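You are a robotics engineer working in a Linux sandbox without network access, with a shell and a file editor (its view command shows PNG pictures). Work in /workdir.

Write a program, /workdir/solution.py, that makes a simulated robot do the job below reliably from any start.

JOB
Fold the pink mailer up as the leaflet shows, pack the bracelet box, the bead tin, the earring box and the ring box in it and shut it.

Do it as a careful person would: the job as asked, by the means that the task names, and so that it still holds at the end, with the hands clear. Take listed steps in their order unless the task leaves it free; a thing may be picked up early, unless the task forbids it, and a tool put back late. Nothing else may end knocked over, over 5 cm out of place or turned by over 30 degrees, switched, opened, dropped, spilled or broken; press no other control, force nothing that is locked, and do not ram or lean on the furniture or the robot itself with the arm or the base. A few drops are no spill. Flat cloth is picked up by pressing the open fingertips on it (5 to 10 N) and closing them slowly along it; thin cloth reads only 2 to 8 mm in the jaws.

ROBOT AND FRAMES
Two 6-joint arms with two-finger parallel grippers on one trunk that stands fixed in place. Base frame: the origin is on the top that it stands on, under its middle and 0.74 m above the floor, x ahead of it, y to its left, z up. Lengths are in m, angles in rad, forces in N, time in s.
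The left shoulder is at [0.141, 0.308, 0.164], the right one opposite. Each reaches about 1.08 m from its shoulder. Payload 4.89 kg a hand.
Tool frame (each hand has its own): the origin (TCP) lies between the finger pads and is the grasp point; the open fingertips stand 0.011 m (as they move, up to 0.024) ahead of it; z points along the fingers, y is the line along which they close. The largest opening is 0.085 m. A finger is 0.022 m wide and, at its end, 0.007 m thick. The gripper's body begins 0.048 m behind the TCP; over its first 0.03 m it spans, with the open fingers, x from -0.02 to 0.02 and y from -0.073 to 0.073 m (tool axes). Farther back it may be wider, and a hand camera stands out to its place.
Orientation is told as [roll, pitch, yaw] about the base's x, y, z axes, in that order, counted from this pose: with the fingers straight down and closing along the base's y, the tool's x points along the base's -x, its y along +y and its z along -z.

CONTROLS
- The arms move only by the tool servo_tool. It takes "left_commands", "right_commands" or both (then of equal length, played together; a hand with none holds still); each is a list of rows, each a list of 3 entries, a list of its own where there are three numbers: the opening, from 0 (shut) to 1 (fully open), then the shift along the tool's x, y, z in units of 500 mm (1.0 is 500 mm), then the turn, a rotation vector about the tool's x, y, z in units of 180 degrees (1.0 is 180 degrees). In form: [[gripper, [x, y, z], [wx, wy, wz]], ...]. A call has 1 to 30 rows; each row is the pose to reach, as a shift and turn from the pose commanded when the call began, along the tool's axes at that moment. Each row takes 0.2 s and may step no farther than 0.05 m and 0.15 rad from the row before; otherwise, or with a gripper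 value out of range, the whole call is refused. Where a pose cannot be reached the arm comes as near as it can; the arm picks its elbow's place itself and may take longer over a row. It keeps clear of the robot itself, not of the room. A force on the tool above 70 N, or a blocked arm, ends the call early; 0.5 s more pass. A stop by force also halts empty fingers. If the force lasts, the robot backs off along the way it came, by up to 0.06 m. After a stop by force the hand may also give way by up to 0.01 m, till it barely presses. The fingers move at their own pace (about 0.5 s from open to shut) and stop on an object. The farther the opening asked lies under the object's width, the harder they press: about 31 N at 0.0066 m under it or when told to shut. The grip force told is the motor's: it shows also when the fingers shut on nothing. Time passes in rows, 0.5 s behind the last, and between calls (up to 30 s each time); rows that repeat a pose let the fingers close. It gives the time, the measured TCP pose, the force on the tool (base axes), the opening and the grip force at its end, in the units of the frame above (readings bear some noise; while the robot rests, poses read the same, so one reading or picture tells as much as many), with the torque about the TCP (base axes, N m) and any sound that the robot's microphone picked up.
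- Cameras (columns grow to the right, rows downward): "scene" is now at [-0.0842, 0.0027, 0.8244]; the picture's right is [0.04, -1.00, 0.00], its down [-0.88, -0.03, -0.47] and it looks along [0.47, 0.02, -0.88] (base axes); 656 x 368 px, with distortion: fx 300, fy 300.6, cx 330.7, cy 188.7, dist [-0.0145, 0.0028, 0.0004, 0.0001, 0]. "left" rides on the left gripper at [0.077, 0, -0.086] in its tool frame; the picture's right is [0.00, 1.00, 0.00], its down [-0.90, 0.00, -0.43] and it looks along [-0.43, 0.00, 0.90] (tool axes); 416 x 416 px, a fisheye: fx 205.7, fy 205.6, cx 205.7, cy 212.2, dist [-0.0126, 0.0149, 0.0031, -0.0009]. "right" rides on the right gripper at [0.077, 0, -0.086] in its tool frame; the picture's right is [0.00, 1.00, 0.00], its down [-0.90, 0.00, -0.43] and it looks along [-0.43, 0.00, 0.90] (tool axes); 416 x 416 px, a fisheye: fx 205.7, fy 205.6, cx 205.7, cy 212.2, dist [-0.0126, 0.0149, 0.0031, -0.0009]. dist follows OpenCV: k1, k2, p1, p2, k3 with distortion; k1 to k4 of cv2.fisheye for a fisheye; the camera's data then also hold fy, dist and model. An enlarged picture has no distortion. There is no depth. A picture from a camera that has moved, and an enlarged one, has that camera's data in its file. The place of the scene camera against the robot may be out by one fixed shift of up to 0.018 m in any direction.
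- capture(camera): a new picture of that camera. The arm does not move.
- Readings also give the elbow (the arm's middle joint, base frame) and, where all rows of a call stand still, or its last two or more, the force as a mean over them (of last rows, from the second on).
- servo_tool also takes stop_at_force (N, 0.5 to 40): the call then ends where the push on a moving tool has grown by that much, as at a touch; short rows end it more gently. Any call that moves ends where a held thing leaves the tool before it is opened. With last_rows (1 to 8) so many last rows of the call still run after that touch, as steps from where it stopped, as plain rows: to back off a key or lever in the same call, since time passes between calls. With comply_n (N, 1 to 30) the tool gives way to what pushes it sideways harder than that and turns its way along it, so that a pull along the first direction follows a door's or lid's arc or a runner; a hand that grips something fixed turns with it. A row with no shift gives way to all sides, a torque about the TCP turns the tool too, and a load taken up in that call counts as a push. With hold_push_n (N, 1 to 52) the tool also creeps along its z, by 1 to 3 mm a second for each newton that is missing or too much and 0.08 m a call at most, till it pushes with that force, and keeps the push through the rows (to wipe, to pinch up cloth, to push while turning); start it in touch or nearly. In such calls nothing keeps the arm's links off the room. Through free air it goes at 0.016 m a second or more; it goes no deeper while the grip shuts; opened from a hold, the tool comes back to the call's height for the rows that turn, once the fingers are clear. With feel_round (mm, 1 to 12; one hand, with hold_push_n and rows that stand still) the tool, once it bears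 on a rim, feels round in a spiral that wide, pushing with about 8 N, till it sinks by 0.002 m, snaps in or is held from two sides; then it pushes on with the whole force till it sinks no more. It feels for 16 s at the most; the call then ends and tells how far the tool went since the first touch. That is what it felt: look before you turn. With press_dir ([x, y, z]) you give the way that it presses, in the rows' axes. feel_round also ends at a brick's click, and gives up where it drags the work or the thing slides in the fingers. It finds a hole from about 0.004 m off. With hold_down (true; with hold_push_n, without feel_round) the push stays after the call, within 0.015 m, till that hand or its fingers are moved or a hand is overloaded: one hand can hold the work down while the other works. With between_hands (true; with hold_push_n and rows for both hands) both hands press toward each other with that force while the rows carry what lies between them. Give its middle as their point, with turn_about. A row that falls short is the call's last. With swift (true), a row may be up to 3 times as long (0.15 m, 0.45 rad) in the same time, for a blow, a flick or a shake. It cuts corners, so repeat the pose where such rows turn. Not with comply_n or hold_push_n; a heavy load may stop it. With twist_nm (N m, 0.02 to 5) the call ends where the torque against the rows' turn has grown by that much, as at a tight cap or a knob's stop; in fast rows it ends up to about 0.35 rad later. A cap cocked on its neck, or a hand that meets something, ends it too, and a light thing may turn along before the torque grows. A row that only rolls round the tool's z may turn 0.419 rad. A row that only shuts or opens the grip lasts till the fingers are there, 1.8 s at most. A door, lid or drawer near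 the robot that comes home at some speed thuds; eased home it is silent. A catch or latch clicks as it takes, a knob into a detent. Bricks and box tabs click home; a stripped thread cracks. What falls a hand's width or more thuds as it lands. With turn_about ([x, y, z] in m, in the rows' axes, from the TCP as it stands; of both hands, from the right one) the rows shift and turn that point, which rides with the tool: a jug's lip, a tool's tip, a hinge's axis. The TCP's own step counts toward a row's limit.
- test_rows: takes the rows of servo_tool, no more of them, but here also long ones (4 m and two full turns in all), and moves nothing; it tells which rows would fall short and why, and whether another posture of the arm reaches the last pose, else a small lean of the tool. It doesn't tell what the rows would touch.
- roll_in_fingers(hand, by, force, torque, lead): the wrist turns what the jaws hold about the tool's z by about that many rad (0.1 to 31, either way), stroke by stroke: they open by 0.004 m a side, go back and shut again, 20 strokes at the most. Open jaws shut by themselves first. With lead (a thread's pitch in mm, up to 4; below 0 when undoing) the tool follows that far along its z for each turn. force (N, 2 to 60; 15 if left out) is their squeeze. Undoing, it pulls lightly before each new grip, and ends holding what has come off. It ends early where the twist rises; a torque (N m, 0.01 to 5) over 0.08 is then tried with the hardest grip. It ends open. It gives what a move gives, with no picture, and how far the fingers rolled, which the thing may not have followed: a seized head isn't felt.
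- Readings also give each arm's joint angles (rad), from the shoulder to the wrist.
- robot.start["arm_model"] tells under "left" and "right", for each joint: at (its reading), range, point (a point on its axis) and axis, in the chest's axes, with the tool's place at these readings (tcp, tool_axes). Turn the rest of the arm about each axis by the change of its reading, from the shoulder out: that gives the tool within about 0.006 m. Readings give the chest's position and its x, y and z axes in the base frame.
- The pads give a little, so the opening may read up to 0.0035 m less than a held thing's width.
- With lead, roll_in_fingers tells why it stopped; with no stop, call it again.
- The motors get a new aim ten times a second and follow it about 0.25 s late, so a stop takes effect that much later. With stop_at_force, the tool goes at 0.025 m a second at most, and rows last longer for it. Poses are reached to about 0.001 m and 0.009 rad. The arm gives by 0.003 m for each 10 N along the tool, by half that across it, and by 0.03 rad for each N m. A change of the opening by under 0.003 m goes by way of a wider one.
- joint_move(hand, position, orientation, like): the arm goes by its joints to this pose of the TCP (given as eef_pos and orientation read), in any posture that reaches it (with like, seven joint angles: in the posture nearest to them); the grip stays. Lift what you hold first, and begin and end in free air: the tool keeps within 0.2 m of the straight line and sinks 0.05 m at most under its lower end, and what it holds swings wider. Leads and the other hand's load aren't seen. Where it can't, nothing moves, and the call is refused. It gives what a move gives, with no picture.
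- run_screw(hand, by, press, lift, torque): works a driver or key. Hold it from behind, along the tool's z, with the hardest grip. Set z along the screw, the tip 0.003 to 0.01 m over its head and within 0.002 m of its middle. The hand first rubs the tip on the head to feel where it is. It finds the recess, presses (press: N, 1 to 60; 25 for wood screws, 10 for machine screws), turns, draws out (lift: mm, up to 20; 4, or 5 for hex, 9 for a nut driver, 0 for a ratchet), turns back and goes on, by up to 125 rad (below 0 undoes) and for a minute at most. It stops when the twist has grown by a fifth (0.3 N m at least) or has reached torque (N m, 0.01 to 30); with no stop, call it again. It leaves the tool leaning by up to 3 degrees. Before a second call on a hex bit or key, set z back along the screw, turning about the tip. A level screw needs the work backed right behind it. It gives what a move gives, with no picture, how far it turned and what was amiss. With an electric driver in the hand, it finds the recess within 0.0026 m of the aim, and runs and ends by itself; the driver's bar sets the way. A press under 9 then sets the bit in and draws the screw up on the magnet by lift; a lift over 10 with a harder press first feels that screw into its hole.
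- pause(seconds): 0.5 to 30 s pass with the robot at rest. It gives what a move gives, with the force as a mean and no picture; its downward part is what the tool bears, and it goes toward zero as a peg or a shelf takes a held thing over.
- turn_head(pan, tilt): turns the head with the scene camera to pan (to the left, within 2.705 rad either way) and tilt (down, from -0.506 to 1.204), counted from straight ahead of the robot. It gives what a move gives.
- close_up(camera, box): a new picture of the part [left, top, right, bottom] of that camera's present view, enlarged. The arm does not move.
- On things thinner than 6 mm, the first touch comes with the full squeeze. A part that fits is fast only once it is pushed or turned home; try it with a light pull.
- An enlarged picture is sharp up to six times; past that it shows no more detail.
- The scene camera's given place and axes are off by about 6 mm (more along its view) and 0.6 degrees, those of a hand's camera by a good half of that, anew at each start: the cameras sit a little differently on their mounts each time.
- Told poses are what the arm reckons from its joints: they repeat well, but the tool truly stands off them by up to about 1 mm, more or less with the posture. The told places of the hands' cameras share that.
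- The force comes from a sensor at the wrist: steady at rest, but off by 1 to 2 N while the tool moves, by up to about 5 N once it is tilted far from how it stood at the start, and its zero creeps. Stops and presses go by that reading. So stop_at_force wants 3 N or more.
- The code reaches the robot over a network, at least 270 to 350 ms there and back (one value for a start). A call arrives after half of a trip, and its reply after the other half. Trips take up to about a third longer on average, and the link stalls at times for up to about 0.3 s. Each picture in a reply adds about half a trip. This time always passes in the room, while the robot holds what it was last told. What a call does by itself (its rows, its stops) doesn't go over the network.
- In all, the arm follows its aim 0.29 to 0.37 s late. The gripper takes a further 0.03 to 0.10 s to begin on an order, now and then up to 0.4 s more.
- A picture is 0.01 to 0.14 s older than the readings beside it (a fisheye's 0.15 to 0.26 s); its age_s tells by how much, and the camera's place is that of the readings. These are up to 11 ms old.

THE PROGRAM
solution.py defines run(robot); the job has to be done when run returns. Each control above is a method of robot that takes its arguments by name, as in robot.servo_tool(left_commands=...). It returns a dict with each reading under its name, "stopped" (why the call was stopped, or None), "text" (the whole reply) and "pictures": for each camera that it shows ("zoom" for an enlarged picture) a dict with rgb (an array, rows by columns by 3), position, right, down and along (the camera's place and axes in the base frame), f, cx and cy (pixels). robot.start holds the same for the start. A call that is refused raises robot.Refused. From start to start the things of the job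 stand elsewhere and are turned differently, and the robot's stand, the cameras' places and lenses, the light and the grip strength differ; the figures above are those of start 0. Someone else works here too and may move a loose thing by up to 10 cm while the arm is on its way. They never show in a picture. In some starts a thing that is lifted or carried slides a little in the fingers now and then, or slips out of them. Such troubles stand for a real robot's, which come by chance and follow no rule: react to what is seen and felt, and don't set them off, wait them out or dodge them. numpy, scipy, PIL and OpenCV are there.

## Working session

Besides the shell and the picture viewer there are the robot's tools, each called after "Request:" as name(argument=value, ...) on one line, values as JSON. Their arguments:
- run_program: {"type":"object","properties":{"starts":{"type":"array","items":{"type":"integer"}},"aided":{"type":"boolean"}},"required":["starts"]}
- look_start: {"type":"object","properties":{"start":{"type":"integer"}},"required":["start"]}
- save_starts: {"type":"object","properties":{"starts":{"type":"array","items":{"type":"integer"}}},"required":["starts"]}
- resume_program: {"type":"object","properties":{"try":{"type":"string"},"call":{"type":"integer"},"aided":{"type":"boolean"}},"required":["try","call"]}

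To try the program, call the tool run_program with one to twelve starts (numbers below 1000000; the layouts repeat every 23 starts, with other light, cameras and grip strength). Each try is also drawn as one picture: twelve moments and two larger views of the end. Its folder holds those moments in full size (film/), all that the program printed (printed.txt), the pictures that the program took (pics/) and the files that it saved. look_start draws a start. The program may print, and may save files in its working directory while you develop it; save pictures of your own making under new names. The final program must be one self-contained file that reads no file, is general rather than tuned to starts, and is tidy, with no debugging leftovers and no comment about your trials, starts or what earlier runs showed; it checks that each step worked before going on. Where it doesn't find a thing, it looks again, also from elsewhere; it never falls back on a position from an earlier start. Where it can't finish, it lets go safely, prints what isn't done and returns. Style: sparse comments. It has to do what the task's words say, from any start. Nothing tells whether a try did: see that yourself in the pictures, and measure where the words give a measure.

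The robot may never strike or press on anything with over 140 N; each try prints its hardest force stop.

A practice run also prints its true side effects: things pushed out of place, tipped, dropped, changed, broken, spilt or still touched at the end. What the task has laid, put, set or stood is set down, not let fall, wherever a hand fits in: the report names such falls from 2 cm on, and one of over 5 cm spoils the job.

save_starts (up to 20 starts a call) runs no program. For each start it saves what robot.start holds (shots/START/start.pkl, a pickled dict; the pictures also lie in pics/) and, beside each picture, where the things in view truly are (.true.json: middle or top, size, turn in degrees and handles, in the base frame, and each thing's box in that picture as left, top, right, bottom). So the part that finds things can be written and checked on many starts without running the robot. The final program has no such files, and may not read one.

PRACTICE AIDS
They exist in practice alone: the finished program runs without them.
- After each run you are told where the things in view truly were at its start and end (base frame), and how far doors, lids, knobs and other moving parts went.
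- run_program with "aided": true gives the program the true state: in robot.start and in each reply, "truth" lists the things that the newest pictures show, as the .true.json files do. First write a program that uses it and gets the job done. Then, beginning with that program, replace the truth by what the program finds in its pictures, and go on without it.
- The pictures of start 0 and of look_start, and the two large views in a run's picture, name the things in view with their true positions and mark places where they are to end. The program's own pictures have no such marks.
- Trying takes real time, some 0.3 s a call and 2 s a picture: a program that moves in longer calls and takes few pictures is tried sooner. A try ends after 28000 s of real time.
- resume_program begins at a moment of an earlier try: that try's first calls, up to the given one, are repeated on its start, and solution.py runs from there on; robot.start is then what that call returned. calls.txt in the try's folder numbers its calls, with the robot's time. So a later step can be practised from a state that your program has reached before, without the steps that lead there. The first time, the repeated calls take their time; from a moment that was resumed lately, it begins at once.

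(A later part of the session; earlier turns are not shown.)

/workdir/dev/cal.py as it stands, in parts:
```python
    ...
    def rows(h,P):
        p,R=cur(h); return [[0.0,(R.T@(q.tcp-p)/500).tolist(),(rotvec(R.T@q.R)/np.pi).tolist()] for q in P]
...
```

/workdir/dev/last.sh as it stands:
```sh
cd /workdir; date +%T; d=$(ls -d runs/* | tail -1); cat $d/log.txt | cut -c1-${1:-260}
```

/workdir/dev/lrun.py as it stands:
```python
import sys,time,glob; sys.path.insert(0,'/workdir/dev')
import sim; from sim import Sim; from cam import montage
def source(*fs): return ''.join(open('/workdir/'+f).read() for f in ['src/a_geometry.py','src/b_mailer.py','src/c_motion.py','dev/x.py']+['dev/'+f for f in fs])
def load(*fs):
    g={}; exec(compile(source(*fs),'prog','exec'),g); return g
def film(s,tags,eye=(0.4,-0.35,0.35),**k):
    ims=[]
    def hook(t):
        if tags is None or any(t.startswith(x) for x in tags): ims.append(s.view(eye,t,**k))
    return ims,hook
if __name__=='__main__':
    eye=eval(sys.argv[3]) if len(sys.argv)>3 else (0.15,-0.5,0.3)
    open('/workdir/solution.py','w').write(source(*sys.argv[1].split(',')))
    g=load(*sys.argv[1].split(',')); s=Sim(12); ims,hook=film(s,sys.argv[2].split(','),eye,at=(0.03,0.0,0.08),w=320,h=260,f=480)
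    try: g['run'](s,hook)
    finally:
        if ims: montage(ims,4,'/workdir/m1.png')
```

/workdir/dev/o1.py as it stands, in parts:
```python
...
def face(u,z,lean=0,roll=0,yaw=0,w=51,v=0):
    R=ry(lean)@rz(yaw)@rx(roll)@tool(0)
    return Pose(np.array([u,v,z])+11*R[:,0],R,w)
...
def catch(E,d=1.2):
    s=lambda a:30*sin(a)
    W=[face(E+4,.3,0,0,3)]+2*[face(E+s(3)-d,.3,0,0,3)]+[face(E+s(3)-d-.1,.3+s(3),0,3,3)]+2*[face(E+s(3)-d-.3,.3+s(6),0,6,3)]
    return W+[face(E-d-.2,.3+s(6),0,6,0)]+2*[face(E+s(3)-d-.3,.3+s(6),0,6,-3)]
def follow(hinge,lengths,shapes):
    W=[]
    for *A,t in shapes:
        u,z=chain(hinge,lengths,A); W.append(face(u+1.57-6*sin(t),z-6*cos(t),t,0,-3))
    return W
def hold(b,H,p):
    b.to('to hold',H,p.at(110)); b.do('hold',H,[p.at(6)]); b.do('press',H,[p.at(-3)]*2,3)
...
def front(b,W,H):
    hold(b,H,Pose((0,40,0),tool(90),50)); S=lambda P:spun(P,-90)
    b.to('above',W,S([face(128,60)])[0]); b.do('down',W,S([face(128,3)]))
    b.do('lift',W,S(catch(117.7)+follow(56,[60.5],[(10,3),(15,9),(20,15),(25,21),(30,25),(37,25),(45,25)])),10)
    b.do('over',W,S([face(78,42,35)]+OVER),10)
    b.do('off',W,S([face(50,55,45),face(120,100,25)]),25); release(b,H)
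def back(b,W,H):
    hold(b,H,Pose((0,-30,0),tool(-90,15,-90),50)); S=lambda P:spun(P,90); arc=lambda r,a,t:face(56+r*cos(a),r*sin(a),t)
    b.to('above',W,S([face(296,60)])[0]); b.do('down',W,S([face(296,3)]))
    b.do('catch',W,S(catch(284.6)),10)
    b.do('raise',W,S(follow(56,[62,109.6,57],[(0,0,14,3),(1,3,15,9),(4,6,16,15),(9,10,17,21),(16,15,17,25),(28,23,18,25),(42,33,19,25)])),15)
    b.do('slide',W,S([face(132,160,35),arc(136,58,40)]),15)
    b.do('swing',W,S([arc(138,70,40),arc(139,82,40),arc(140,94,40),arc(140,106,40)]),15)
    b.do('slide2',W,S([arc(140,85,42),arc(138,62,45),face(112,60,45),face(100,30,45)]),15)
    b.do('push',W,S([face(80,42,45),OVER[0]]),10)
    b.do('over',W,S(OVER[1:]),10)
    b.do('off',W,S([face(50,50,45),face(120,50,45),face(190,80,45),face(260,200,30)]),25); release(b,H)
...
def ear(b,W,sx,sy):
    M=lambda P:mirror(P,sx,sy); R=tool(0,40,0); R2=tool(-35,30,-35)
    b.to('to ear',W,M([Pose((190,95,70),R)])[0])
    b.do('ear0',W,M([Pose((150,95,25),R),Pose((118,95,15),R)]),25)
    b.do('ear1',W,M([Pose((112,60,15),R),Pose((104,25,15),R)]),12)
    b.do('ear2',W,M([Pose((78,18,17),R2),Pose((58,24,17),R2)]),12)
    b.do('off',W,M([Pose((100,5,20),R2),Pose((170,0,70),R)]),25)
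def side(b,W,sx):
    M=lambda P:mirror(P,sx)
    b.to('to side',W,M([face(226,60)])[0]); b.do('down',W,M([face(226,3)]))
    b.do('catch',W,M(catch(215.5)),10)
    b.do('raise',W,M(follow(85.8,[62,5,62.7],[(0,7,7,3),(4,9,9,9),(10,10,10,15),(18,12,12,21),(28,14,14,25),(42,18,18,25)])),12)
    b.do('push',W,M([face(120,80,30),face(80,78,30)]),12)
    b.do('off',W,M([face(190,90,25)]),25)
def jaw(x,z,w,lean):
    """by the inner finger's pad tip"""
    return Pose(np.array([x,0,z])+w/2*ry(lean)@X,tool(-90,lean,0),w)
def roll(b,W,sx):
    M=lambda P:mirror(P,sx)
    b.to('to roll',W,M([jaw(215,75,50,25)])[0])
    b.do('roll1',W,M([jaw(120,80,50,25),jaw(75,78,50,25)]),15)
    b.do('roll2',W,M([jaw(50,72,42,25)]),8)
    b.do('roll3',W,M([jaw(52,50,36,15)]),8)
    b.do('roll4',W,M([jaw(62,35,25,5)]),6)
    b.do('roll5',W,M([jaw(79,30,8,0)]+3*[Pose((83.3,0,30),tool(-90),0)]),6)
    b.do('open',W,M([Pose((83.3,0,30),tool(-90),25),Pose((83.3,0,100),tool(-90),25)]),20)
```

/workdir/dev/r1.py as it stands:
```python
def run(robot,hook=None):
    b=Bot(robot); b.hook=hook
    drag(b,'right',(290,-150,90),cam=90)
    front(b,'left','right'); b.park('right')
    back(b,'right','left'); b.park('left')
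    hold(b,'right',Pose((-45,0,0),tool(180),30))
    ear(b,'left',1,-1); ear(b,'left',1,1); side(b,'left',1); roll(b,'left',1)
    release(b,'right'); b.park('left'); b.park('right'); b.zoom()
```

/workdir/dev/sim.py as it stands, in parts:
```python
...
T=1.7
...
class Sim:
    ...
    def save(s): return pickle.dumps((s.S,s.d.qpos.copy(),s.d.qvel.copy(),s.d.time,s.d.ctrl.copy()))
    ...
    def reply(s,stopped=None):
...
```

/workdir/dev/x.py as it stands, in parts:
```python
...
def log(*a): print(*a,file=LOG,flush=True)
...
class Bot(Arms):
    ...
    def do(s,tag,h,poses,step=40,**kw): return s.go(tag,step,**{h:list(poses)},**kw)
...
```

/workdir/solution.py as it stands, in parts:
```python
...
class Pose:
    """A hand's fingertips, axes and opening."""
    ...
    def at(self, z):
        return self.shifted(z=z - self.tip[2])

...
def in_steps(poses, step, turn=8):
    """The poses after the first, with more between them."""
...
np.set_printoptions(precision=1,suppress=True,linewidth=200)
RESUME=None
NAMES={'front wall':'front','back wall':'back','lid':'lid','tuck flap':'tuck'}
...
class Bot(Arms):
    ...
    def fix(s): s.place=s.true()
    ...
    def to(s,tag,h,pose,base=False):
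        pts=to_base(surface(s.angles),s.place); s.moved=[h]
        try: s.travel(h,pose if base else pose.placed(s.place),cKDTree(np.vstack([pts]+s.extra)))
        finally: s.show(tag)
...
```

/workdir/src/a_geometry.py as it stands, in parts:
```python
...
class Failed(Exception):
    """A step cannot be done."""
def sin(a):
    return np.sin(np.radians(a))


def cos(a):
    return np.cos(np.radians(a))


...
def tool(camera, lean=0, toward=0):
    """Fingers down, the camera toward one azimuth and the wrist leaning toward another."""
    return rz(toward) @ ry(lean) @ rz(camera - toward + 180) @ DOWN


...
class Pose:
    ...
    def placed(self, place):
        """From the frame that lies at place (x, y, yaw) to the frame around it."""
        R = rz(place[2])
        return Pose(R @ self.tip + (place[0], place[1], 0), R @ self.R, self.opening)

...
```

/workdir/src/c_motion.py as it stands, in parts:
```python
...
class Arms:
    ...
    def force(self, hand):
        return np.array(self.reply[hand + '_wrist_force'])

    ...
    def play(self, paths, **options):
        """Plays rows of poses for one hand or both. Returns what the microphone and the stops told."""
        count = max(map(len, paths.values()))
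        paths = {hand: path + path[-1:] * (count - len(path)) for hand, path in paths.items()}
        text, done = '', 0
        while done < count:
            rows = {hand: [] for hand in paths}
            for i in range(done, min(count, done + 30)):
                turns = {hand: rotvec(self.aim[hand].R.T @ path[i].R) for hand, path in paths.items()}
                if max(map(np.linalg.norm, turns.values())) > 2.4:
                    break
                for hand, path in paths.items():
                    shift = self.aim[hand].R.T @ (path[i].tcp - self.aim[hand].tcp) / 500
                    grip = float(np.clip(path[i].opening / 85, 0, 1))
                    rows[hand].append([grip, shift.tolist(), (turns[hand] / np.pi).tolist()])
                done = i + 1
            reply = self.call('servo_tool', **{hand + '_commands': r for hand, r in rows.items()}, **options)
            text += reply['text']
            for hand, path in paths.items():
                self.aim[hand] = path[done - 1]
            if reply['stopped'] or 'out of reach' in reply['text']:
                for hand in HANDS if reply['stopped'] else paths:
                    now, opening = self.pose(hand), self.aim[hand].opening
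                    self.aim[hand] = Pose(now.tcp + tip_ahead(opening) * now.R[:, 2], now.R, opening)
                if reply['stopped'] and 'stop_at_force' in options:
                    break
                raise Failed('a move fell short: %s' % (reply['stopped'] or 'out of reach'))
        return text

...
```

```bash
cd /workdir && python3 - <<'EOF'
s=open('dev/o1.py').read()
s=s.replace("def hold(b,H,p):",'''def feel(b,W,T,E):
    out=T([face(0,0)])[0].placed(b.place).R[:,0]; b.do('low',W,T([face(E+1.57+2.5,.3,0,0,3)]*2),4); F0=b.force(W)
    for d in np.arange(1.7,-6,-0.8):
        b.do('feel',W,T([face(E+1.57+d,.3,0,0,3)])); f=(b.force(W)-F0)@out
        if f>1.2: log('edge',E+d+f/5); return E+d+f/5
    raise Failed('no edge')
def hold(b,H,p):''')
s=s.replace("b.do('catch',W,M(catch(215.5)),10)","E=feel(b,W,M,215); b.do('catch',W,M(catch(E)[1:]),10)")
s=s.replace("follow(85.8,[62,5,62.7]","follow(85.8,[62,5,E-152.8]")
s=s.replace("b.do('catch',W,S(catch(284.6)),10)","E=feel(b,W,S,284.6); b.do('catch',W,S(catch(E)[1:]),10)").replace("follow(56,[62,109.6,57]","follow(E-228.6,[62,109.6,57]")
s=s.replace("b.do('lift',W,S(catch(117.7)+follow(56,","E=feel(b,W,S,117.7); b.do('lift',W,S(catch(E)[1:]+follow(E-61.7,")
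s=s.replace("R2=tool(-35,30,-35)","R2=tool(0,30,0)")
open('dev/o1.py','w').write(s)
EOF
sed -i 's/Pose((-45,0,0),tool(180),30)/Pose((-52,0,0),tool(180),30)/' dev/r1.py
python3 dev/lrun.py o1.py,r1.py ear2,raise,push,roll,open "(0.25,-0.45,0.3)"; cat log.txt | sed -n '/to ear/,$p' | grep -v feel
```

```text
45 to ear t94/11 [0 -1 1 0]   | l[190 -95  70] F[ 0. -0.  0.]
46 ear0 t96/11 [0 -1 1 0]   | l[118 -95  15] F[ 0. -0.  0.]
47 ear1 t98/11 [-0 -1 1 0]  fw=86 rfe=73 | l[104 -25  15] F[ 0.7 -0.4  0.2]
    > touch left back/right front ear
48 ear2 t99/11 [-0 -1 1 0]  fw=75 rfe=137 | l[ 58 -24  17] F[1.1 0.6 0.4]
    > touch left heel/right front ear
49 off t101/12 [-0 -1 1 0]  fw=79 rfe=72 | l[170   0  70] F[ 0. -0. -0.]
50 to ear t103/12 [-0 -1 1 0]   | l[190  95  70] F[ 0. -0. -0.]
    tight ear0 left own -1 other 149
51 ear0 t105/12 [-0 -1 1 0]   | l[118  95  15] F[ 0. -0. -0.]
52 ear1 t107/12 [-0 -1 1 0]  bw=83 rbe=72 | l[104  25  15] F[0.7 0.5 0.2]
    > touch left back/right back ear, lid/right outer
53 ear2 t108/12 [-1 -0 1 1]  bw=65 l=-18 rbe=134 rlw=78 | l[59 24 17] F[ 3.3 -0.7  0.2]
    > touch left outer/right lid wing
54 off t110/13 [-1 -0 1 1]  bw=73 l=-15 rbe=70 rlw=39 | l[170   0  70] F[ 0.  0. -0.]
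    > touch left heel/right front ear, left outer/right front ear, left outer/right lid wing
55 to side t112/13 [-1 -0 1 1]   | l[237   0  60] F[ 0.  0. -0.]
56 down t113/13 [-1 -0 1 1]   | l[237   0   3] F[ 0.  0. -0.]
57 low t115/13 [-1 -0 1 1]   | l[230   1   0] F[ 0.  0. -0.]
edge 211.60150843424591
66 catch t125/14 [-2 -0 1 1]  riw=4 rwt=3 | l[224  -1   4] F[ 6.7 -0.3  0.6]
67 raise t129/15 [-2 -0 1 1]  riw=24 row=34 rwt=26 | l[156  -1  93] F[0.5 0.1 0.3]
68 push t131/15 [-2 0 1 1]  fw=77 rfe=74 riw=51 row=43 rwt=55 | l[90  0 73] F[0.4 0.2 0.6]
69 off t133/15 [-2 0 1 1]  fw=79 rfe=72 riw=23 row=16 rwt=25 | l[200   0  85] F[ 0.  0. -0.]
70 to roll t136/15 [-2 0 1 1]   | l[238   0  64] F[ 0.  0. -0.]
71 roll1 t139/16 [-2 0 1 1]  riw=50 row=25 rwt=55 | l[98  0 68] F[ 0.8 -0.   0.9]
72 roll2 t140/16 [-3 0 1 1]  rbe=107 rfe=100 riw=31 row=45 rwt=86 | l[72  0 69] F[ 8.2  0.1 18.8]
73 roll3 t142/16 [-4 0 1 1]  bw=76 fw=81 rbe=113 rfe=111 riw=10 row=42 rwt=108 | l[74  0 60] F[17.   0.5 51.3]
74 roll4 t143/16 [-13 0 1 1]  rbe=89 rfe=83 riw=38 row=33 rwt=83 | l[79  0 57] F[2.7 0.  3.7]
    > stoppedTraceback (most recent call last):
  File "/workdir/dev/lrun.py", line 15, in <module>
    try: g['run'](s,hook)
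         ~~~~~~~~^^^^^^^^
  File "prog", line 564, in run
  File "prog", line 555, in roll
  File "prog", line 471, in do
  File "prog", line 469, in go
  File "prog", line 371, in play
Failed: a move fell short: force
```

View /workdir/m1.png

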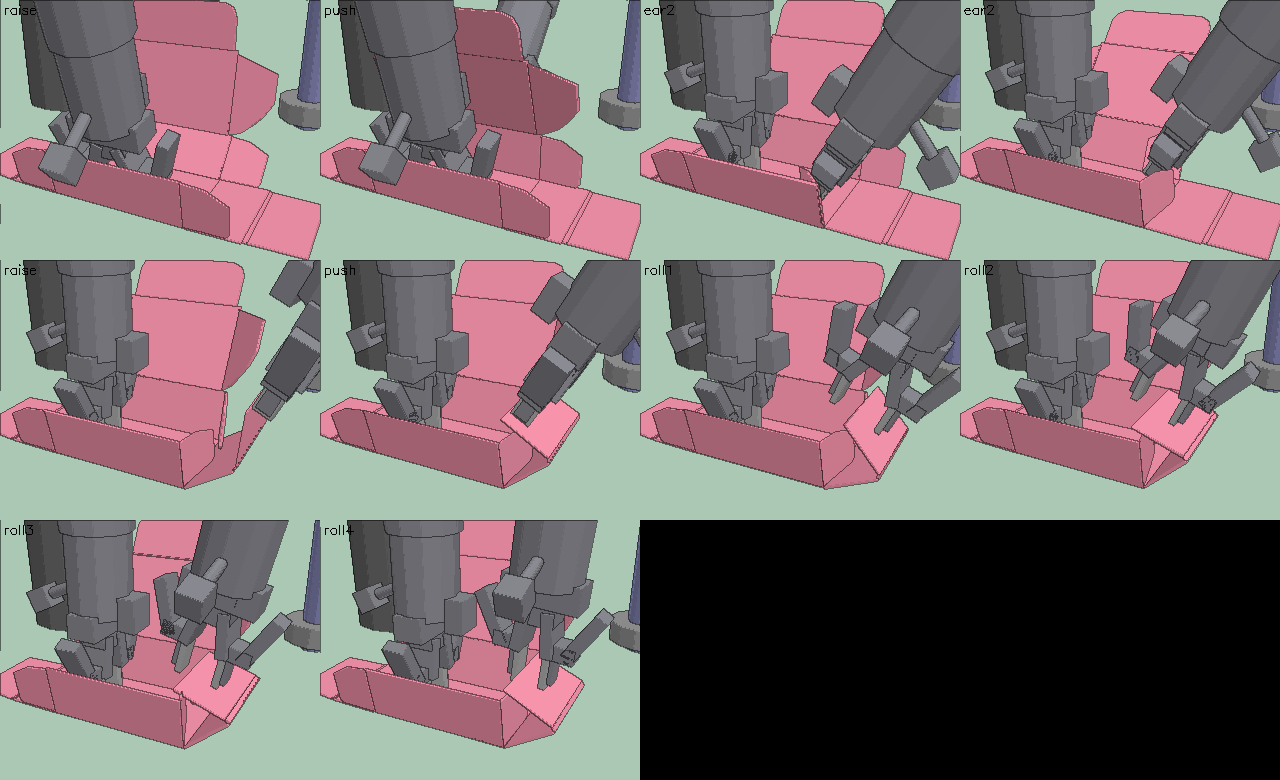

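```bash
cd /workdir && python3 - <<'EOF'
s=open('dev/o1.py').read()
s=s.replace("R2=tool(0,30,0)","R2=tool(-35,30,-35)")
a=s.index("    b.do('raise',W,M(follow(85.8"); z=s.index("def jaw")
s=s[:a]+'''    arc=lambda r,a,t:face(85.8+r*cos(a),r*sin(a),t)
    b.do('raise',W,M(follow(85.8,[62,5,E-152.8],[(0,7,7,3),(4,9,9,9),(9,10,10,16),(15,11,11,24),(22,12,12,32),(30,13,13,40)])),12)
    b.do('slide',W,M([arc(108,42,42),arc(97,42,42)]),12)
    b.do('swing',W,M([arc(97,a,42) for a in (55,68,80,92,103)]),12)
    b.do('off',W,M([arc(97,80,42),face(190,90,35)]),25)
'''+s[z:]
s=s.replace("[jaw(120,80,50,25),jaw(75,78,50,25)]","[jaw(165,62,50,25),jaw(120,76,50,25),jaw(75,78,50,25)]")
open('dev/o1.py','w').write(s)
EOF
python3 dev/lrun.py o1.py,r1.py x "(0.25,-0.45,0.3)" 2>&1 | tail -1; cat log.txt | sed -n '/to side/,$p' | grep -v feel
```

```text
55 to side t113/13 [-0 -1 1 -0]   | l[237   0  60] F[ 0.  0. -0.]
56 down t115/14 [-0 -1 1 -0]   | l[237   0   3] F[ 0.  0. -0.]
57 low t116/14 [-0 -1 1 -0]   | l[230   1   0] F[ 0.  0. -0.]
edge 212.99659153149938
64 catch t124/14 [-1 -1 1 0]  riw=3 rwt=3 | l[225  -1   3] F[ 2.9 -0.1  0.2]
65 raise t127/15 [-1 -1 1 0]  riw=11 row=32 rwt=12 | l[183  -1  73] F[ 0.4  0.  -0.1]
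66 slide t129/15 [-1 -1 1 0]  row=34 | l[166   0  58] F[ 0.4  0.  -0.1]
67 swing t131/15 [-1 -1 1 0]  bw=71 fw=76 rbe=81 rfe=82 riw=37 row=66 rwt=44 | l[72  0 87] F[0.6 0.4 0.8]
68 off t133/16 [-1 -1 1 0]  bw=73 fw=79 rbe=73 rfe=73 riw=15 row=33 rwt=19 | l[199   0  84] F[ 0.  0. -0.]
69 to roll t136/16 [-1 -1 1 0]   | l[238   0  64] F[ 0.  0. -0.]
70 roll1 t140/17 [-1 -1 1 0]  bw=71 fw=76 rbe=82 rfe=84 riw=39 row=71 rwt=45 | l[98  0 68] F[0.6 0.3 0.7]
    > touch left back/right inner wall
71 roll2 t141/17 [-1 -1 1 0]  rbe=88 rfe=88 row=87 | l[69  0 64] F[0.9 0.2 2. ]
72 roll3 t143/17 [-1 -1 1 0]  riw=61 rwt=58 | l[70  0 46] F[0.9 0.2 2.7]
73 roll4 t144/17 [-1 -1 1 0]  riw=92 rwt=56 | l[74  0 35] F[-0.8  0.1  2.8]
74 roll5 t146/17 [-1 -1 1 0]  bw=79 fw=81 row=89 rwt=90 | l[83  0 31] F[-2.5 -0.2  2. ]
    > click right
75 open t148/18 [-1 -1 1 0]  bw=81 riw=90 | l[ 83   0 100] F[-0. -0.  0.]
76 up t149/18 [-1 -1 1 0]   | r[-52   0 110] F[-0.  0.  0.]
78 park t155/18 [-1 -1 1 0]   | l[548 -94 330] F[-0. -0.  0.]
79 park t158/19 [-1 -1 1 0]   | r[-252  -91  330] F[-0.  0.  0.]
```

Request:
run_program(starts=[12], aided=true)

```text
start 12: the program crashed; ended at 10 s after 5 calls; force stops 0; side effects: none; picture: runs/016_start12/film.png
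truly, at the start (base frame, m): pink mailer middle [0.247, -0.132, 0.001], turned 93.0 degrees; bracelet box middle [0.273, 0.222, 0.016], turned -104.0 degrees; pink mailer inside top [0.243, -0.133, 0.002], turned 93.0 degrees; bead tin middle [0.198, 0.238, 0.017], turned -107.0 degrees; earring box middle [0.12, 0.255, 0.017], turned -98.0 degrees; ring box middle [0.042, 0.273, 0.017], turned -106.0 degrees; pink mailer right front ear middle [0.327, -0.02, 0.001], turned to -0.0 degrees (shut 90.0, open 0.0); pink mailer front wall middle [0.334, -0.128, 0.001], turned to 0.0 degrees (shut 90.0, open 0.0); pink mailer right outer wall middle [0.242, -0.016, 0.001], turned to -0.0 degrees (shut 90.0, open 0.0); pink mailer right wall top middle [0.24, 0.018, 0.001], turned to 0.0 degrees (shut 90.0, open 0.0); pink mailer left front ear middle [0.338, -0.236, 0.001], turned to -0.0 degrees (shut 90.0, open 0.0); pink mailer right inner wall middle [0.239, 0.051, 0.001], turned to 0.0 degrees (shut 90.0, open 0.0); pink mailer left outer wall middle [0.253, -0.249, 0.001], turned to -0.0 degrees (shut 90.0, open 0.0); pink mailer right back ear middle [0.157, -0.028, 0.001], turned to 0.0 degrees (shut 90.0, open 0.0); pink mailer back wall middle [0.16, -0.137, 0.001], turned to -0.0 degrees (shut 90.0, open 0.0); pink mailer left wall top middle [0.255, -0.283, 0.001], turned to 0.0 degrees (shut 90.0, open 0.0)
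truly, at the end (base frame, m): pink mailer middle [0.279, -0.139, 0.001], turned 91.0 degrees; bracelet box middle [0.273, 0.222, 0.016], turned -104.0 degrees; pink mailer inside top [0.275, -0.14, 0.002], turned 91.0 degrees; bead tin middle [0.198, 0.238, 0.017], turned -107.0 degrees; earring box middle [0.12, 0.255, 0.017], turned -98.0 degrees; ring box middle [0.042, 0.273, 0.017], turned -106.0 degrees; pink mailer front wall middle [0.366, -0.138, 0.001], turned to 0.3 degrees (shut 90.0, open 0.0); pink mailer back wall middle [0.192, -0.141, 0.001], turned to 0.0 degrees (shut 90.0, open 0.0); pink mailer left outer wall middle [0.281, -0.256, 0.001], turned to 0.0 degrees (shut 90.0, open 0.0); pink mailer left front ear middle [0.366, -0.247, 0.001], turned to 0.0 degrees (shut 90.0, open 0.0); pink mailer right outer wall middle [0.278, -0.022, 0.001], turned to 0.0 degrees (shut 90.0, open 0.0); pink mailer left back ear middle [0.195, -0.249, 0.001], turned to 0.4 degrees (shut 90.0, open 0.0); pink mailer left wall top middle [0.281, -0.29, 0.001], turned to -0.0 degrees (shut 90.0, open 0.0); pink mailer right front ear middle [0.363, -0.03, 0.001], turned to 0.3 degrees (shut 90.0, open 0.0); pink mailer right back ear middle [0.193, -0.032, 0.001], turned to 0.3 degrees (shut 90.0, open 0.0); pink mailer right wall top middle [0.278, 0.011, 0.001], turned to 0.0 degrees (shut 90.0, open 0.0)
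truly, parts that move: pink mailer right front ear turns from 90 (shut) to 0 (open) degrees: -0 at the start, -0 to 0.3 on the way, 0.3 at the end; pink mailer front wall turns from 90 (shut) to 0 (open) degrees: 0 at the start, 0 to 0.3 on the way, 0.3 at the end; pink mailer right outer wall turns from 90 (shut) to 0 (open) degrees: -0 at the start, -0 to -0 on the way, 0 at the end; pink mailer right wall top turns from 90 (shut) to 0 (open) degrees: 0 at the start, 0 to 0 on the way, 0 at the end; pink mailer left front ear turns from 90 (shut) to 0 (open) degrees: -0 at the start, -0 to -0 on the way, 0 at the end; pink mailer right inner wall turns from 90 (shut) to 0 (open) degrees: 0 at the start, 0 to 0 on the way, 0 at the end; pink mailer left outer wall turns from 90 (shut) to 0 (open) degrees: -0 at the start, -0 to -0 on the way, 0 at the end; pink mailer right back ear turns from 90 (shut) to 0 (open) degrees: 0 at the start, 0 to 0.3 on the way, 0.3 at the end
Traceback (most recent call last):
  File "solution.py", line 562, in run
    drag(b,'right',(290,-150,90),cam=90)
    ~~~~^^^^^^^^^^^^^^^^^^^^^^^^^^^^^^^^
  File "solution.py", line 531, in drag
    q=p.placed(place).seen_from(b.place); b.do('drag',H,[q],12,turn=4); log('aim',q.tip,wrap(place[2]-b.place[2])); b.do('up',H,[q.at(110)]); b.fix()
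                                                                                                                    ~~~~^^^^^^^^^^^^^^^^^^^^
  File "solution.py", line 471, in do
    def do(s,tag,h,poses,step=40,**kw): return s.go(tag,step,**{h:list(poses)},**kw)
                                               ~~~~^^^^^^^^^^^^^^^^^^^^^^^^^^^^^^^^^
  File "solution.py", line 469, in go
    try: return s.play(P,**kw)
                ~~~~~~^^^^^^^^
  File "solution.py", line 371, in play
    raise Failed('a move fell short: %s' % (reply['stopped'] or 'out of reach'))
<run_path>.Failed: a move fell short: stopped in row 3 (right hand): the held thing left the tool; the commanded pose is now the measured one
```

```bash
cd /workdir && dev/last.sh
```

```text
21:30:17
1 to drag t3/4 [0 0 1 0]   | r[  0   0 110] F[ 0.4 -0.   0.3]
2 down t5/6 [0 0 1 0]   | r[0 0 6] F[-0.1 -0.3  0.3]
3 press t6/9 [0 0 1 0]   | r[0 0 2] F[-0.4  1.9  9.2]
4 drag t8/16 [-9 -32 1 -2]   | r[-20 -42   1] F[1.3 2.6 8.6]
aim [-20.2 -42.   -2. ] -3.0
5 up t10/18 [-9 -32 1 -2]   | r[-21 -42  23] F[ 0.3 -0.6 -1.3]
    > stopped in row 3 (right hand): the held thing left the tool; the commanded pose is now the measured one
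```

```bash
cd /workdir && python3 - <<'EOF'
s=open('src/c_motion.py').read()
s=s.replace("""                if reply['stopped'] and 'stop_at_force' in options:
                    break
""","""                if 'left the tool' in text:
                    rest = {hand: path[int(reply['stopped'].split()[3]) - 1 + done - len(rows[hand]):]
                            for hand, path in paths.items()}
                    return text + self.play({hand: in_steps([self.aim[hand]] + path, 48, 8.5) for hand, path in rest.items()})
                if reply['stopped'] and 'stop_at_force' in options:
                    break
""")
open('src/c_motion.py','w').write(s)
EOF
cat > dev/r2.py <<'EOF'
def run(robot,hook=None):
    b=Bot(robot); b.hook=hook; H='right'
    for w,z,step in ((80,-2,12),(80,-7,12),(0,-4,12),(80,-4,4)):
        p=Pose((0,0,z),tool(90),w); log('--',w,z,step)
        b.to('to drag',H,p.at(40)); b.do('press',H,[p.at(6),p,p],20)
        for t in ((-30,0,0),(0,0,0),(0,-30,0),(0,0,0),(0,0,-15),(0,0,0)): b.do('drag',H,[p.placed(t)],step,turn=step/3)
        b.do('up',H,[p.at(40)]); b.fix()
EOF
python3 -c "
import sys; sys.path.insert(0,'dev'); from lrun import source
open('solution.py','w').write(source('o1.py','r2.py'))"
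cat > dev/mk.sh <<'EOF'
cd /workdir; python3 -c "
import sys; sys.path.insert(0,'dev'); from lrun import source
import pickle,glob
s=source(*'$1'.split(','))
if '$2':
    st=pickle.load(open(glob.glob('runs/$2*/states.pkl')[0],'rb'))[int('$3')]; s=s.replace('RESUME=None','RESUME=%r'%pickle.dumps(st))
open('solution.py','w').write(s)"
EOF
chmod +x dev/mk.sh
```

```text
(no output)
```

Request:
run_program(starts=[12], aided=true)

```text
start 12: the program crashed; ended at 13 s after 6 calls; force stops 1, the hardest at 70 N; side effects: order box is still touched; picture: runs/017_start12/film.png
truly, at the start (base frame, m): pink mailer middle [0.247, -0.132, 0.001], turned 93.0 degrees; bracelet box middle [0.273, 0.222, 0.016], turned -104.0 degrees; pink mailer inside top [0.243, -0.133, 0.002], turned 93.0 degrees; bead tin middle [0.198, 0.238, 0.017], turned -107.0 degrees; earring box middle [0.12, 0.255, 0.017], turned -98.0 degrees; ring box middle [0.042, 0.273, 0.017], turned -106.0 degrees; pink mailer right front ear middle [0.327, -0.02, 0.001], turned to -0.0 degrees (shut 90.0, open 0.0); pink mailer front wall middle [0.334, -0.128, 0.001], turned to 0.0 degrees (shut 90.0, open 0.0); pink mailer right outer wall middle [0.242, -0.016, 0.001], turned to -0.0 degrees (shut 90.0, open 0.0); pink mailer right wall top middle [0.24, 0.018, 0.001], turned to 0.0 degrees (shut 90.0, open 0.0); pink mailer left front ear middle [0.338, -0.236, 0.001], turned to -0.0 degrees (shut 90.0, open 0.0); pink mailer right inner wall middle [0.239, 0.051, 0.001], turned to 0.0 degrees (shut 90.0, open 0.0); pink mailer left outer wall middle [0.253, -0.249, 0.001], turned to -0.0 degrees (shut 90.0, open 0.0); pink mailer right back ear middle [0.157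, -0.028, 0.001], turned to 0.0 degrees (shut 90.0, open 0.0); pink mailer back wall middle [0.16, -0.137, 0.001], turned to -0.0 degrees (shut 90.0, open 0.0); pink mailer left wall top middle [0.255, -0.283, 0.001], turned to 0.0 degrees (shut 90.0, open 0.0)
truly, at the end (base frame, m): pink mailer middle [0.262, -0.136, 0.001], turned 92.0 degrees; bracelet box middle [0.273, 0.222, 0.016], turned -104.0 degrees; pink mailer inside top [0.258, -0.136, 0.002], turned 92.0 degrees; bead tin middle [0.198, 0.238, 0.017], turned -107.0 degrees; earring box middle [0.12, 0.255, 0.017], turned -98.0 degrees; ring box middle [0.042, 0.273, 0.017], turned -106.0 degrees; pink mailer front wall middle [0.349, -0.132, 0.001], turned to 0.3 degrees (shut 90.0, open 0.0); pink mailer back wall middle [0.175, -0.14, 0.001], turned to 0.0 degrees (shut 90.0, open 0.0); pink mailer right outer wall middle [0.257, -0.019, 0.001], turned to 0.1 degrees (shut 90.0, open 0.0); pink mailer left outer wall middle [0.267, -0.253, 0.001], turned to 0.2 degrees (shut 90.0, open 0.0); pink mailer right front ear middle [0.343, -0.024, 0.001], turned to 0.4 degrees (shut 90.0, open 0.0); pink mailer right back ear middle [0.172, -0.031, 0.001], turned to 0.4 degrees (shut 90.0, open 0.0); pink mailer right wall top middle [0.256, 0.014, 0.001], turned to 0.0 degrees (shut 90.0, open 0.0); pink mailer left back ear middle [0.182, -0.248, 0.001], turned to 0.4 degrees (shut 90.0, open 0.0); pink mailer left wall top middle [0.269, -0.286, 0.001], turned to -0.0 degrees (shut 90.0, open 0.0); pink mailer right inner wall middle [0.255, 0.047, 0.001], turned to 0.0 degrees (shut 90.0, open 0.0)
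truly, parts that move: pink mailer right front ear turns from 90 (shut) to 0 (open) degrees: -0 at the start, -0 to 0.4 on the way, 0.4 at the end; pink mailer front wall turns from 90 (shut) to 0 (open) degrees: 0 at the start, 0 to 0.3 on the way, 0.3 at the end; pink mailer right outer wall turns from 90 (shut) to 0 (open) degrees: -0 at the start, -0 to 0.1 on the way, 0.1 at the end; pink mailer right wall top turns from 90 (shut) to 0 (open) degrees: 0 at the start, 0 to 0 on the way, 0 at the end; pink mailer left front ear turns from 90 (shut) to 0 (open) degrees: -0 at the start, -0 to 0.5 on the way, 0.5 at the end; pink mailer right inner wall turns from 90 (shut) to 0 (open) degrees: 0 at the start, 0 to 0 on the way, 0 at the end; pink mailer left outer wall turns from 90 (shut) to 0 (open) degrees: -0 at the start, -0 to 0.2 on the way, 0.2 at the end; pink mailer right back ear turns from 90 (shut) to 0 (open) degrees: 0 at the start, 0 to 0.4 on the way, 0.4 at the end
Traceback (most recent call last):
  File "solution.py", line 569, in run
    for t in ((-30,0,0),(0,0,0),(0,-30,0),(0,0,0),(0,0,-15),(0,0,0)): b.do('drag',H,[p.placed(t)],step,turn=step/3)
                                                                      ~~~~^^^^^^^^^^^^^^^^^^^^^^^^^^^^^^^^^^^^^^^^^
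  File "solution.py", line 475, in do
    def do(s,tag,h,poses,step=40,**kw): return s.go(tag,step,**{h:list(poses)},**kw)
                                               ~~~~^^^^^^^^^^^^^^^^^^^^^^^^^^^^^^^^^
  File "solution.py", line 473, in go
    try: return s.play(P,**kw)
                ~~~~~~^^^^^^^^
  File "solution.py", line 375, in play
    raise Failed('a move fell short: %s' % (reply['stopped'] or 'out of reach'))
<run_path>.Failed: a move fell short: stopped in row 3 (right hand): the force on the tool passed its limit at 70 N (the readings are from after the stop); the commanded pose is now the measured one
```

```bash
cd /workdir && dev/last.sh 150
```

```text
21:32:49
-- 80 -2 12
1 to drag t3/4 [0 0 1 0]   | r[ 0  0 40] F[ 0.5 -0.1  0.2]
2 press t5/6 [0 0 1 0]   | r[0 0 2] F[-0.6  1.3  9.7]
3 drag t7/11 [-12 -1 1 -1]   | r[-28  -1   1] F[3.5 0.2 9.8]
5 drag t11/23 [-4 -2 1 -1]   | r[0 0 1] F[-1.1  0.6 11.9]
    > stopped in row 3 (right hand): the held thing left the tool; the commanded pose is now the measured one
6 drag t13/28 [-5 -15 1 -1]   | r[  0 -25   2] F[1.2 0.4 6.7]
    > stopped in row 3 (right hand): the force on the tool passed its limit at 70 N (the readings are from after the stop); the commanded pose is now 
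```

```bash
cd /workdir && ls runs/017_start12/film; cat runs/017_start12/calls.txt | cut -c1-200; python3 -c "
import sys; sys.path.insert(0,'dev')
from cam import *
im=np.array(Image.open('runs/017_start12/film.png').convert('RGB')); print(im.shape)
Image.fromarray(im[int(im.shape[0]*0.55):]).save('m1.png')"; python3 - <<'EOF'
import pickle,numpy as np
st=pickle.load(open('/workdir/runs/017_start12/states.pkl','rb'))
for n,s in st.items(): r=s['reply']; print(n,r['right_eef_pos'],r['right_orientation'],r['right_grip_width'],r['right_grasp_force'],r['right_ft_torque'])
EOF
```

```text
00_0s.png
01_0s.png
02_7s.png
03_7s.png
04_7s.png
05_7s.png
06_13s.png
07_13s.png
08_13s.png
09_13s.png
10_13s.png
11_13s.png
1 3.2 s servo_tool
2 5.0 s servo_tool
3 7.3 s servo_tool
4 9.2 s servo_tool
5 11.1 s servo_tool
6 12.8 s servo_tool
(1000, 1280, 3)
1 [0.247, -0.1322, 0.0534] [0.0, 0.004, 0.053] 0.0805 0.0 [-0.06, 0.0, 0.0]
2 [0.2471, -0.1319, 0.0141] [-0.002, 0.002, 0.053] 0.0815 3.7 [-0.02, 0.08, -0.01]
3 [0.249, -0.1605, 0.0141] [0.01, -0.002, 0.054] 0.0813 4.2 [0.15, 0.02, -0.03]
5 [0.2472, -0.1324, 0.0143] [0.0, 0.0, 0.054] 0.0808 4.8 [-0.03, -0.01, 0.01]
6 [0.2717, -0.1308, 0.0139] [0.003, 0.004, 0.054] 0.082 3.5 [-0.09, -0.02, -0.02]
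```

View /workdir/m1.png

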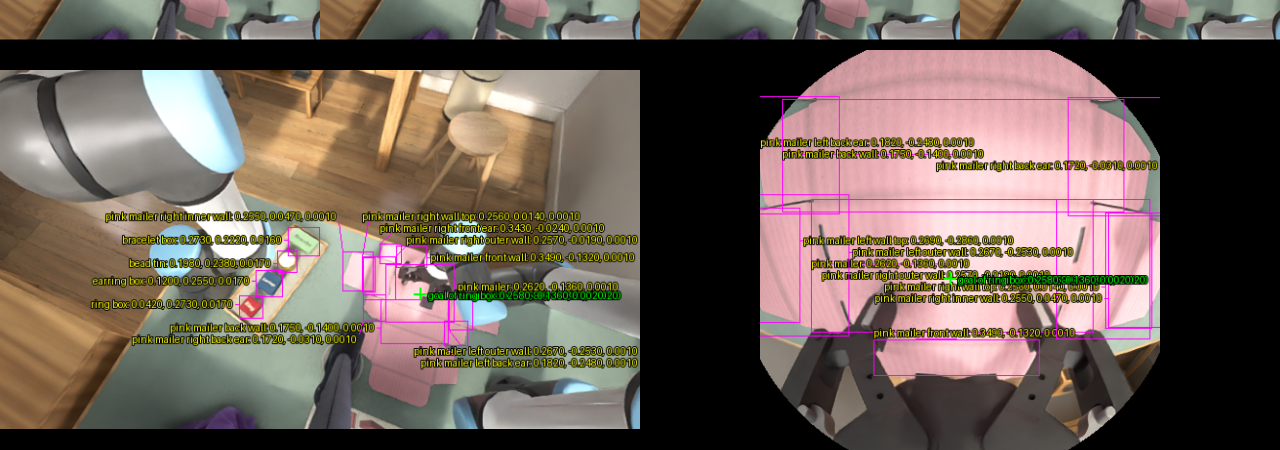

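```bash
cd /workdir && cat >> dev/x.py <<'EOF'
def run(robot,hook=None):
    b=Bot(robot); b.hook=hook
    try: script(b)
    except Failed as e: log('FAILED',e)
EOF
sed -i 's/^def run(robot,hook=None):/def script(b):/; s/^    b=Bot(robot); b.hook=hook$//' dev/r1.py
cat > dev/r2.py <<'EOF'
def script(b):
    H='right'
    for w,z,step,kw in ((80,0.3,4,{}),(0,0,4,{}),(0,-4,4,{}),(40,-1,4,{}),(40,-5,4,{}),(40,1,6,dict(hold_push_n=4))):
        p=Pose((0,0,z),tool(90),w); log('--',w,z,step)
        b.to('to drag',H,p.at(30)); b.do('press',H,[p.at(6),p,p],20)
        for t in ((-24,0,0),(0,-24,0),(0,0,-15),(0,0,0)):
            try: b.do('drag',H,[p.placed(t)],step,turn=step/2,**(kw or dict(stop_at_force=25)))
            except Failed: pass
        b.do('up',H,[p.at(30)]); b.fix()
EOF
dev/mk.sh o1.py,r2.py
```

```text
(no output)
```

Request:
run_program(starts=[12], aided=true)

```text
start 12: the program ran to its end; ended at 88 s after 44 calls; force stops 0; side effects: none; picture: runs/018_start12/film.png
truly, at the start (base frame, m): pink mailer middle [0.247, -0.132, 0.001], turned 93.0 degrees; bracelet box middle [0.273, 0.222, 0.016], turned -104.0 degrees; pink mailer inside top [0.243, -0.133, 0.002], turned 93.0 degrees; bead tin middle [0.198, 0.238, 0.017], turned -107.0 degrees; earring box middle [0.12, 0.255, 0.017], turned -98.0 degrees; ring box middle [0.042, 0.273, 0.017], turned -106.0 degrees; pink mailer right front ear middle [0.327, -0.02, 0.001], turned to -0.0 degrees (shut 90.0, open 0.0); pink mailer front wall middle [0.334, -0.128, 0.001], turned to 0.0 degrees (shut 90.0, open 0.0); pink mailer right outer wall middle [0.242, -0.016, 0.001], turned to -0.0 degrees (shut 90.0, open 0.0); pink mailer right wall top middle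 [0.24, 0.018, 0.001], turned to 0.0 degrees (shut 90.0, open 0.0); pink mailer left front ear middle [0.338, -0.236, 0.001], turned to -0.0 degrees (shut 90.0, open 0.0); pink mailer right inner wall middle [0.239, 0.051, 0.001], turned to 0.0 degrees (shut 90.0, open 0.0); pink mailer left outer wall middle [0.253, -0.249, 0.001], turned to -0.0 degrees (shut 90.0, open 0.0); pink mailer right back ear middle [0.157, -0.028, 0.001], turned to 0.0 degrees (shut 90.0, open 0.0); pink mailer back wall middle [0.16, -0.137, 0.001], turned to -0.0 degrees (shut 90.0, open 0.0); pink mailer left wall top middle [0.255, -0.283, 0.001], turned to 0.0 degrees (shut 90.0, open 0.0)
truly, at the end (base frame, m): pink mailer middle [0.259, -0.143, 0.001], turned 87.0 degrees; bracelet box middle [0.273, 0.222, 0.016], turned -104.0 degrees; pink mailer inside top [0.256, -0.142, 0.002], turned 87.0 degrees; bead tin middle [0.198, 0.238, 0.017], turned -107.0 degrees; earring box middle [0.12, 0.255, 0.017], turned -98.0 degrees; ring box middle [0.042, 0.273, 0.017], turned -106.0 degrees; pink mailer back wall middle [0.173, -0.138, 0.001], turned to -0.0 degrees (shut 90.0, open 0.0); pink mailer front wall middle [0.346, -0.147, 0.001], turned to 0.3 degrees (shut 90.0, open 0.0); pink mailer right outer wall middle [0.265, -0.026, 0.001], turned to 0.0 degrees (shut 90.0, open 0.0); pink mailer left outer wall middle [0.254, -0.259, 0.001], turned to 0.0 degrees (shut 90.0, open 0.0); pink mailer right back ear middle [0.18, -0.03, 0.001], turned to 0.1 degrees (shut 90.0, open 0.0); pink mailer right front ear middle [0.35, -0.039, 0.001], turned to 0.0 degrees (shut 90.0, open 0.0); pink mailer left back ear middle [0.169, -0.246, 0.001], turned to 0.3 degrees (shut 90.0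, open 0.0); pink mailer left front ear middle [0.339, -0.255, 0.001], turned to 0.4 degrees (shut 90.0, open 0.0); pink mailer right wall top middle [0.267, 0.008, 0.001], turned to -0.0 degrees (shut 90.0, open 0.0); pink mailer left wall top middle [0.252, -0.293, 0.001], turned to 0.0 degrees (shut 90.0, open 0.0)
truly, parts that move: pink mailer right front ear turns from 90 (shut) to 0 (open) degrees: -0 at the start, -0 to -0 on the way, 0 at the end; pink mailer front wall turns from 90 (shut) to 0 (open) degrees: 0 at the start, 0 to 0.3 on the way, 0.3 at the end; pink mailer right outer wall turns from 90 (shut) to 0 (open) degrees: -0 at the start, -0 to 0.2 on the way, 0 at the end; pink mailer right wall top turns from 90 (shut) to 0 (open) degrees: 0 at the start, 0 to 0 on the way, -0 at the end; pink mailer left front ear turns from 90 (shut) to 0 (open) degrees: -0 at the start, -0 to 0.4 on the way, 0.4 at the end; pink mailer right inner wall turns from 90 (shut) to 0 (open) degrees: 0 at the start, 0 to 0 on the way, 0 at the end; pink mailer left outer wall turns from 90 (shut) to 0 (open) degrees: -0 at the start, -0 to 0.3 on the way, 0 at the end; pink mailer right back ear turns from 90 (shut) to 0 (open) degrees: 0 at the start, 0 to 0.1 on the way, 0.1 at the end
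```

```bash
cd /workdir && dev/last.sh 130 | grep -v "to drag"
```

```text
21:37:35
-- 80 0.3 4
2 press t5/5 [0 0 1 0]   | r[0 0 2] F[-0.5  1.2  4. ]
3 drag t7/11 [-9 -2 1 -1]   | r[-24   0   2] F[1.8 0.3 3.3]
4 drag t10/17 [-1 -15 1 0]   | r[  0 -24   2] F[-1.5  1.4  3.6]
5 drag t13/23 [-0 -5 1 -2]   | r[0 0 2] F[ 0.3 -1.3  2.3]
6 drag t15/27 [-0 -5 1 -2]   | r[0 1 2] F[1.5 0.4 3.7]
7 up t16/29 [-0 -5 1 -2]   | r[-1  0 30] F[ 0.2 -0.1 -0.1]
-- 0 0 4
9 press t20/33 [0 0 1 0]   | r[0 0 2] F[-1.5  1.4  6.8]
10 drag t22/38 [-9 -1 1 0]   | r[-24   0   2] F[2.2 1.2 6.8]
11 drag t24/43 [-9 -2 1 0]   | r[-20  -4   2] F[ 0.9 -1.2  2.9]
    > stopped in row 4 (right hand): the force on the tool changed by as much as was asked; the commanded pose now lies on the row
12 drag t27/49 [-2 -2 1 -1]   | r[-3  0  2] F[ 0.2 -0.4  1.3]
    > stopped in row 8 (right hand): the force on the tool changed by as much as was asked; the commanded pose now lies on the row
13 drag t30/53 [-2 -2 1 0]   | r[0 0 2] F[-3.  -0.4  6.1]
14 up t31/57 [-2 -1 1 0]   | r[ 0  0 29] F[-0.  -0.6 -0.2]
-- 0 -4 4
16 press t34/60 [0 0 1 0]   | r[0 0 2] F[-3.5  4.3 18.7]
17 drag t36/65 [-6 -2 1 -1]   | r[-11   0   2] F[-0.5  0.5  1.2]
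    > stopped in row 6 (right hand): the force on the tool changed by as much as was asked; the commanded pose now lies on the row
18 drag t38/71 [-4 -7 1 -1]   | r[ -3 -17   2] F[ 0.6 -1.3  0.4]
    > stopped in row 7 (right hand): the force on the tool changed by as much as was asked; the commanded pose now lies on the row
19 drag t41/78 [-3 -3 1 -1]   | r[ 0 -3  2] F[-3.8 -6.1 16. ]
20 drag t43/83 [-3 -3 1 -1]   | r[ 1 -1  2] F[ 0.4 -4.1 15.5]
21 up t44/87 [-3 -2 1 -1]   | r[ 0  1 30] F[-0.  -0.5 -0.5]
-- 40 -1 4
23 press t48/91 [0 0 1 0]   | r[0 1 2] F[-0.7  1.3  8. ]
24 drag t50/96 [-9 -1 1 -1]   | r[-23   1   1] F[3.8 1.7 9.4]
25 drag t52/101 [-9 -3 1 -1]   | r[-22  -1   2] F[ 1.4 -0.7  6.7]
    > stopped in row 3 (right hand): the force on the tool changed by as much as was asked; the commanded pose now lies on the row
26 drag t55/107 [-1 -1 1 -1]   | r[-2 -1  1] F[-5.6 -2.  15.3]
27 drag t58/111 [-1 -1 1 -1]   | r[-1  0  1] F[-1.9  3.7 17.1]
29 up t60/115 [-1 -1 1 -1]   | r[ 0  0 31] F[-0.3 -0.2 -0.6]
    > stopped in row 1 (right hand): the held thing left the tool; the commanded pose is now the measured one
-- 40 -5 4
31 press t64/120 [0 0 1 0]   | r[1 0 2] F[-0.2  2.8 17.9]
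33 drag t67/127 [-8 -1 1 -1]   | r[-21   0   1] F[ 5.1  2.2 16.3]
    > stopped in row 5 (right hand): the held thing left the tool; the commanded pose is now the measured one
34 drag t69/129 [-7 -5 1 0]   | r[-18  -4   2] F[ 0.4 -0.9  3.8]
    > stopped in row 4 (right hand): the force on the tool changed by as much as was asked; the commanded pose now lies on the row
35 drag t72/136 [-1 -2 1 -1]   | r[-5 -2  2] F[ 0.7 -0.5  3.3]
    > stopped in row 8 (right hand): the force on the tool changed by as much as was asked; the commanded pose now lies on the row
36 drag t74/142 [-1 -2 1 -1]   | r[-1  0  2] F[ 1.5  2.6 10. ]
    > stopped in row 6 (right hand): the force on the tool changed by as much as was asked; the commanded pose now lies on the row
37 up t75/144 [-1 -2 1 -1]   | r[-2 -1 26] F[ 0.1 -0.2 -0.3]
-- 40 1 6
39 press t78/148 [0 0 1 0]   | r[-1 -1  2] F[-0.8  1.8 13.9]
40 drag t80/154 [-9 -0 1 0]   | r[-25   0   2] F[1.6 0.4 3.8]
41 drag t82/159 [-5 -9 1 0]   | r[ -2 -24   2] F[-1.5  1.7  3.8]
42 drag t84/164 [-3 -2 1 -1]   | r[-2 -1  2] F[-1.2 -1.2  3.3]
43 drag t86/169 [-3 -2 1 -1]   | r[-1  0  2] F[-0.1 -0.1  3.4]
44 up t88/171 [-4 -1 1 -1]   | r[-2  0 29] F[ 0.  -0.2 -0.9]
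```

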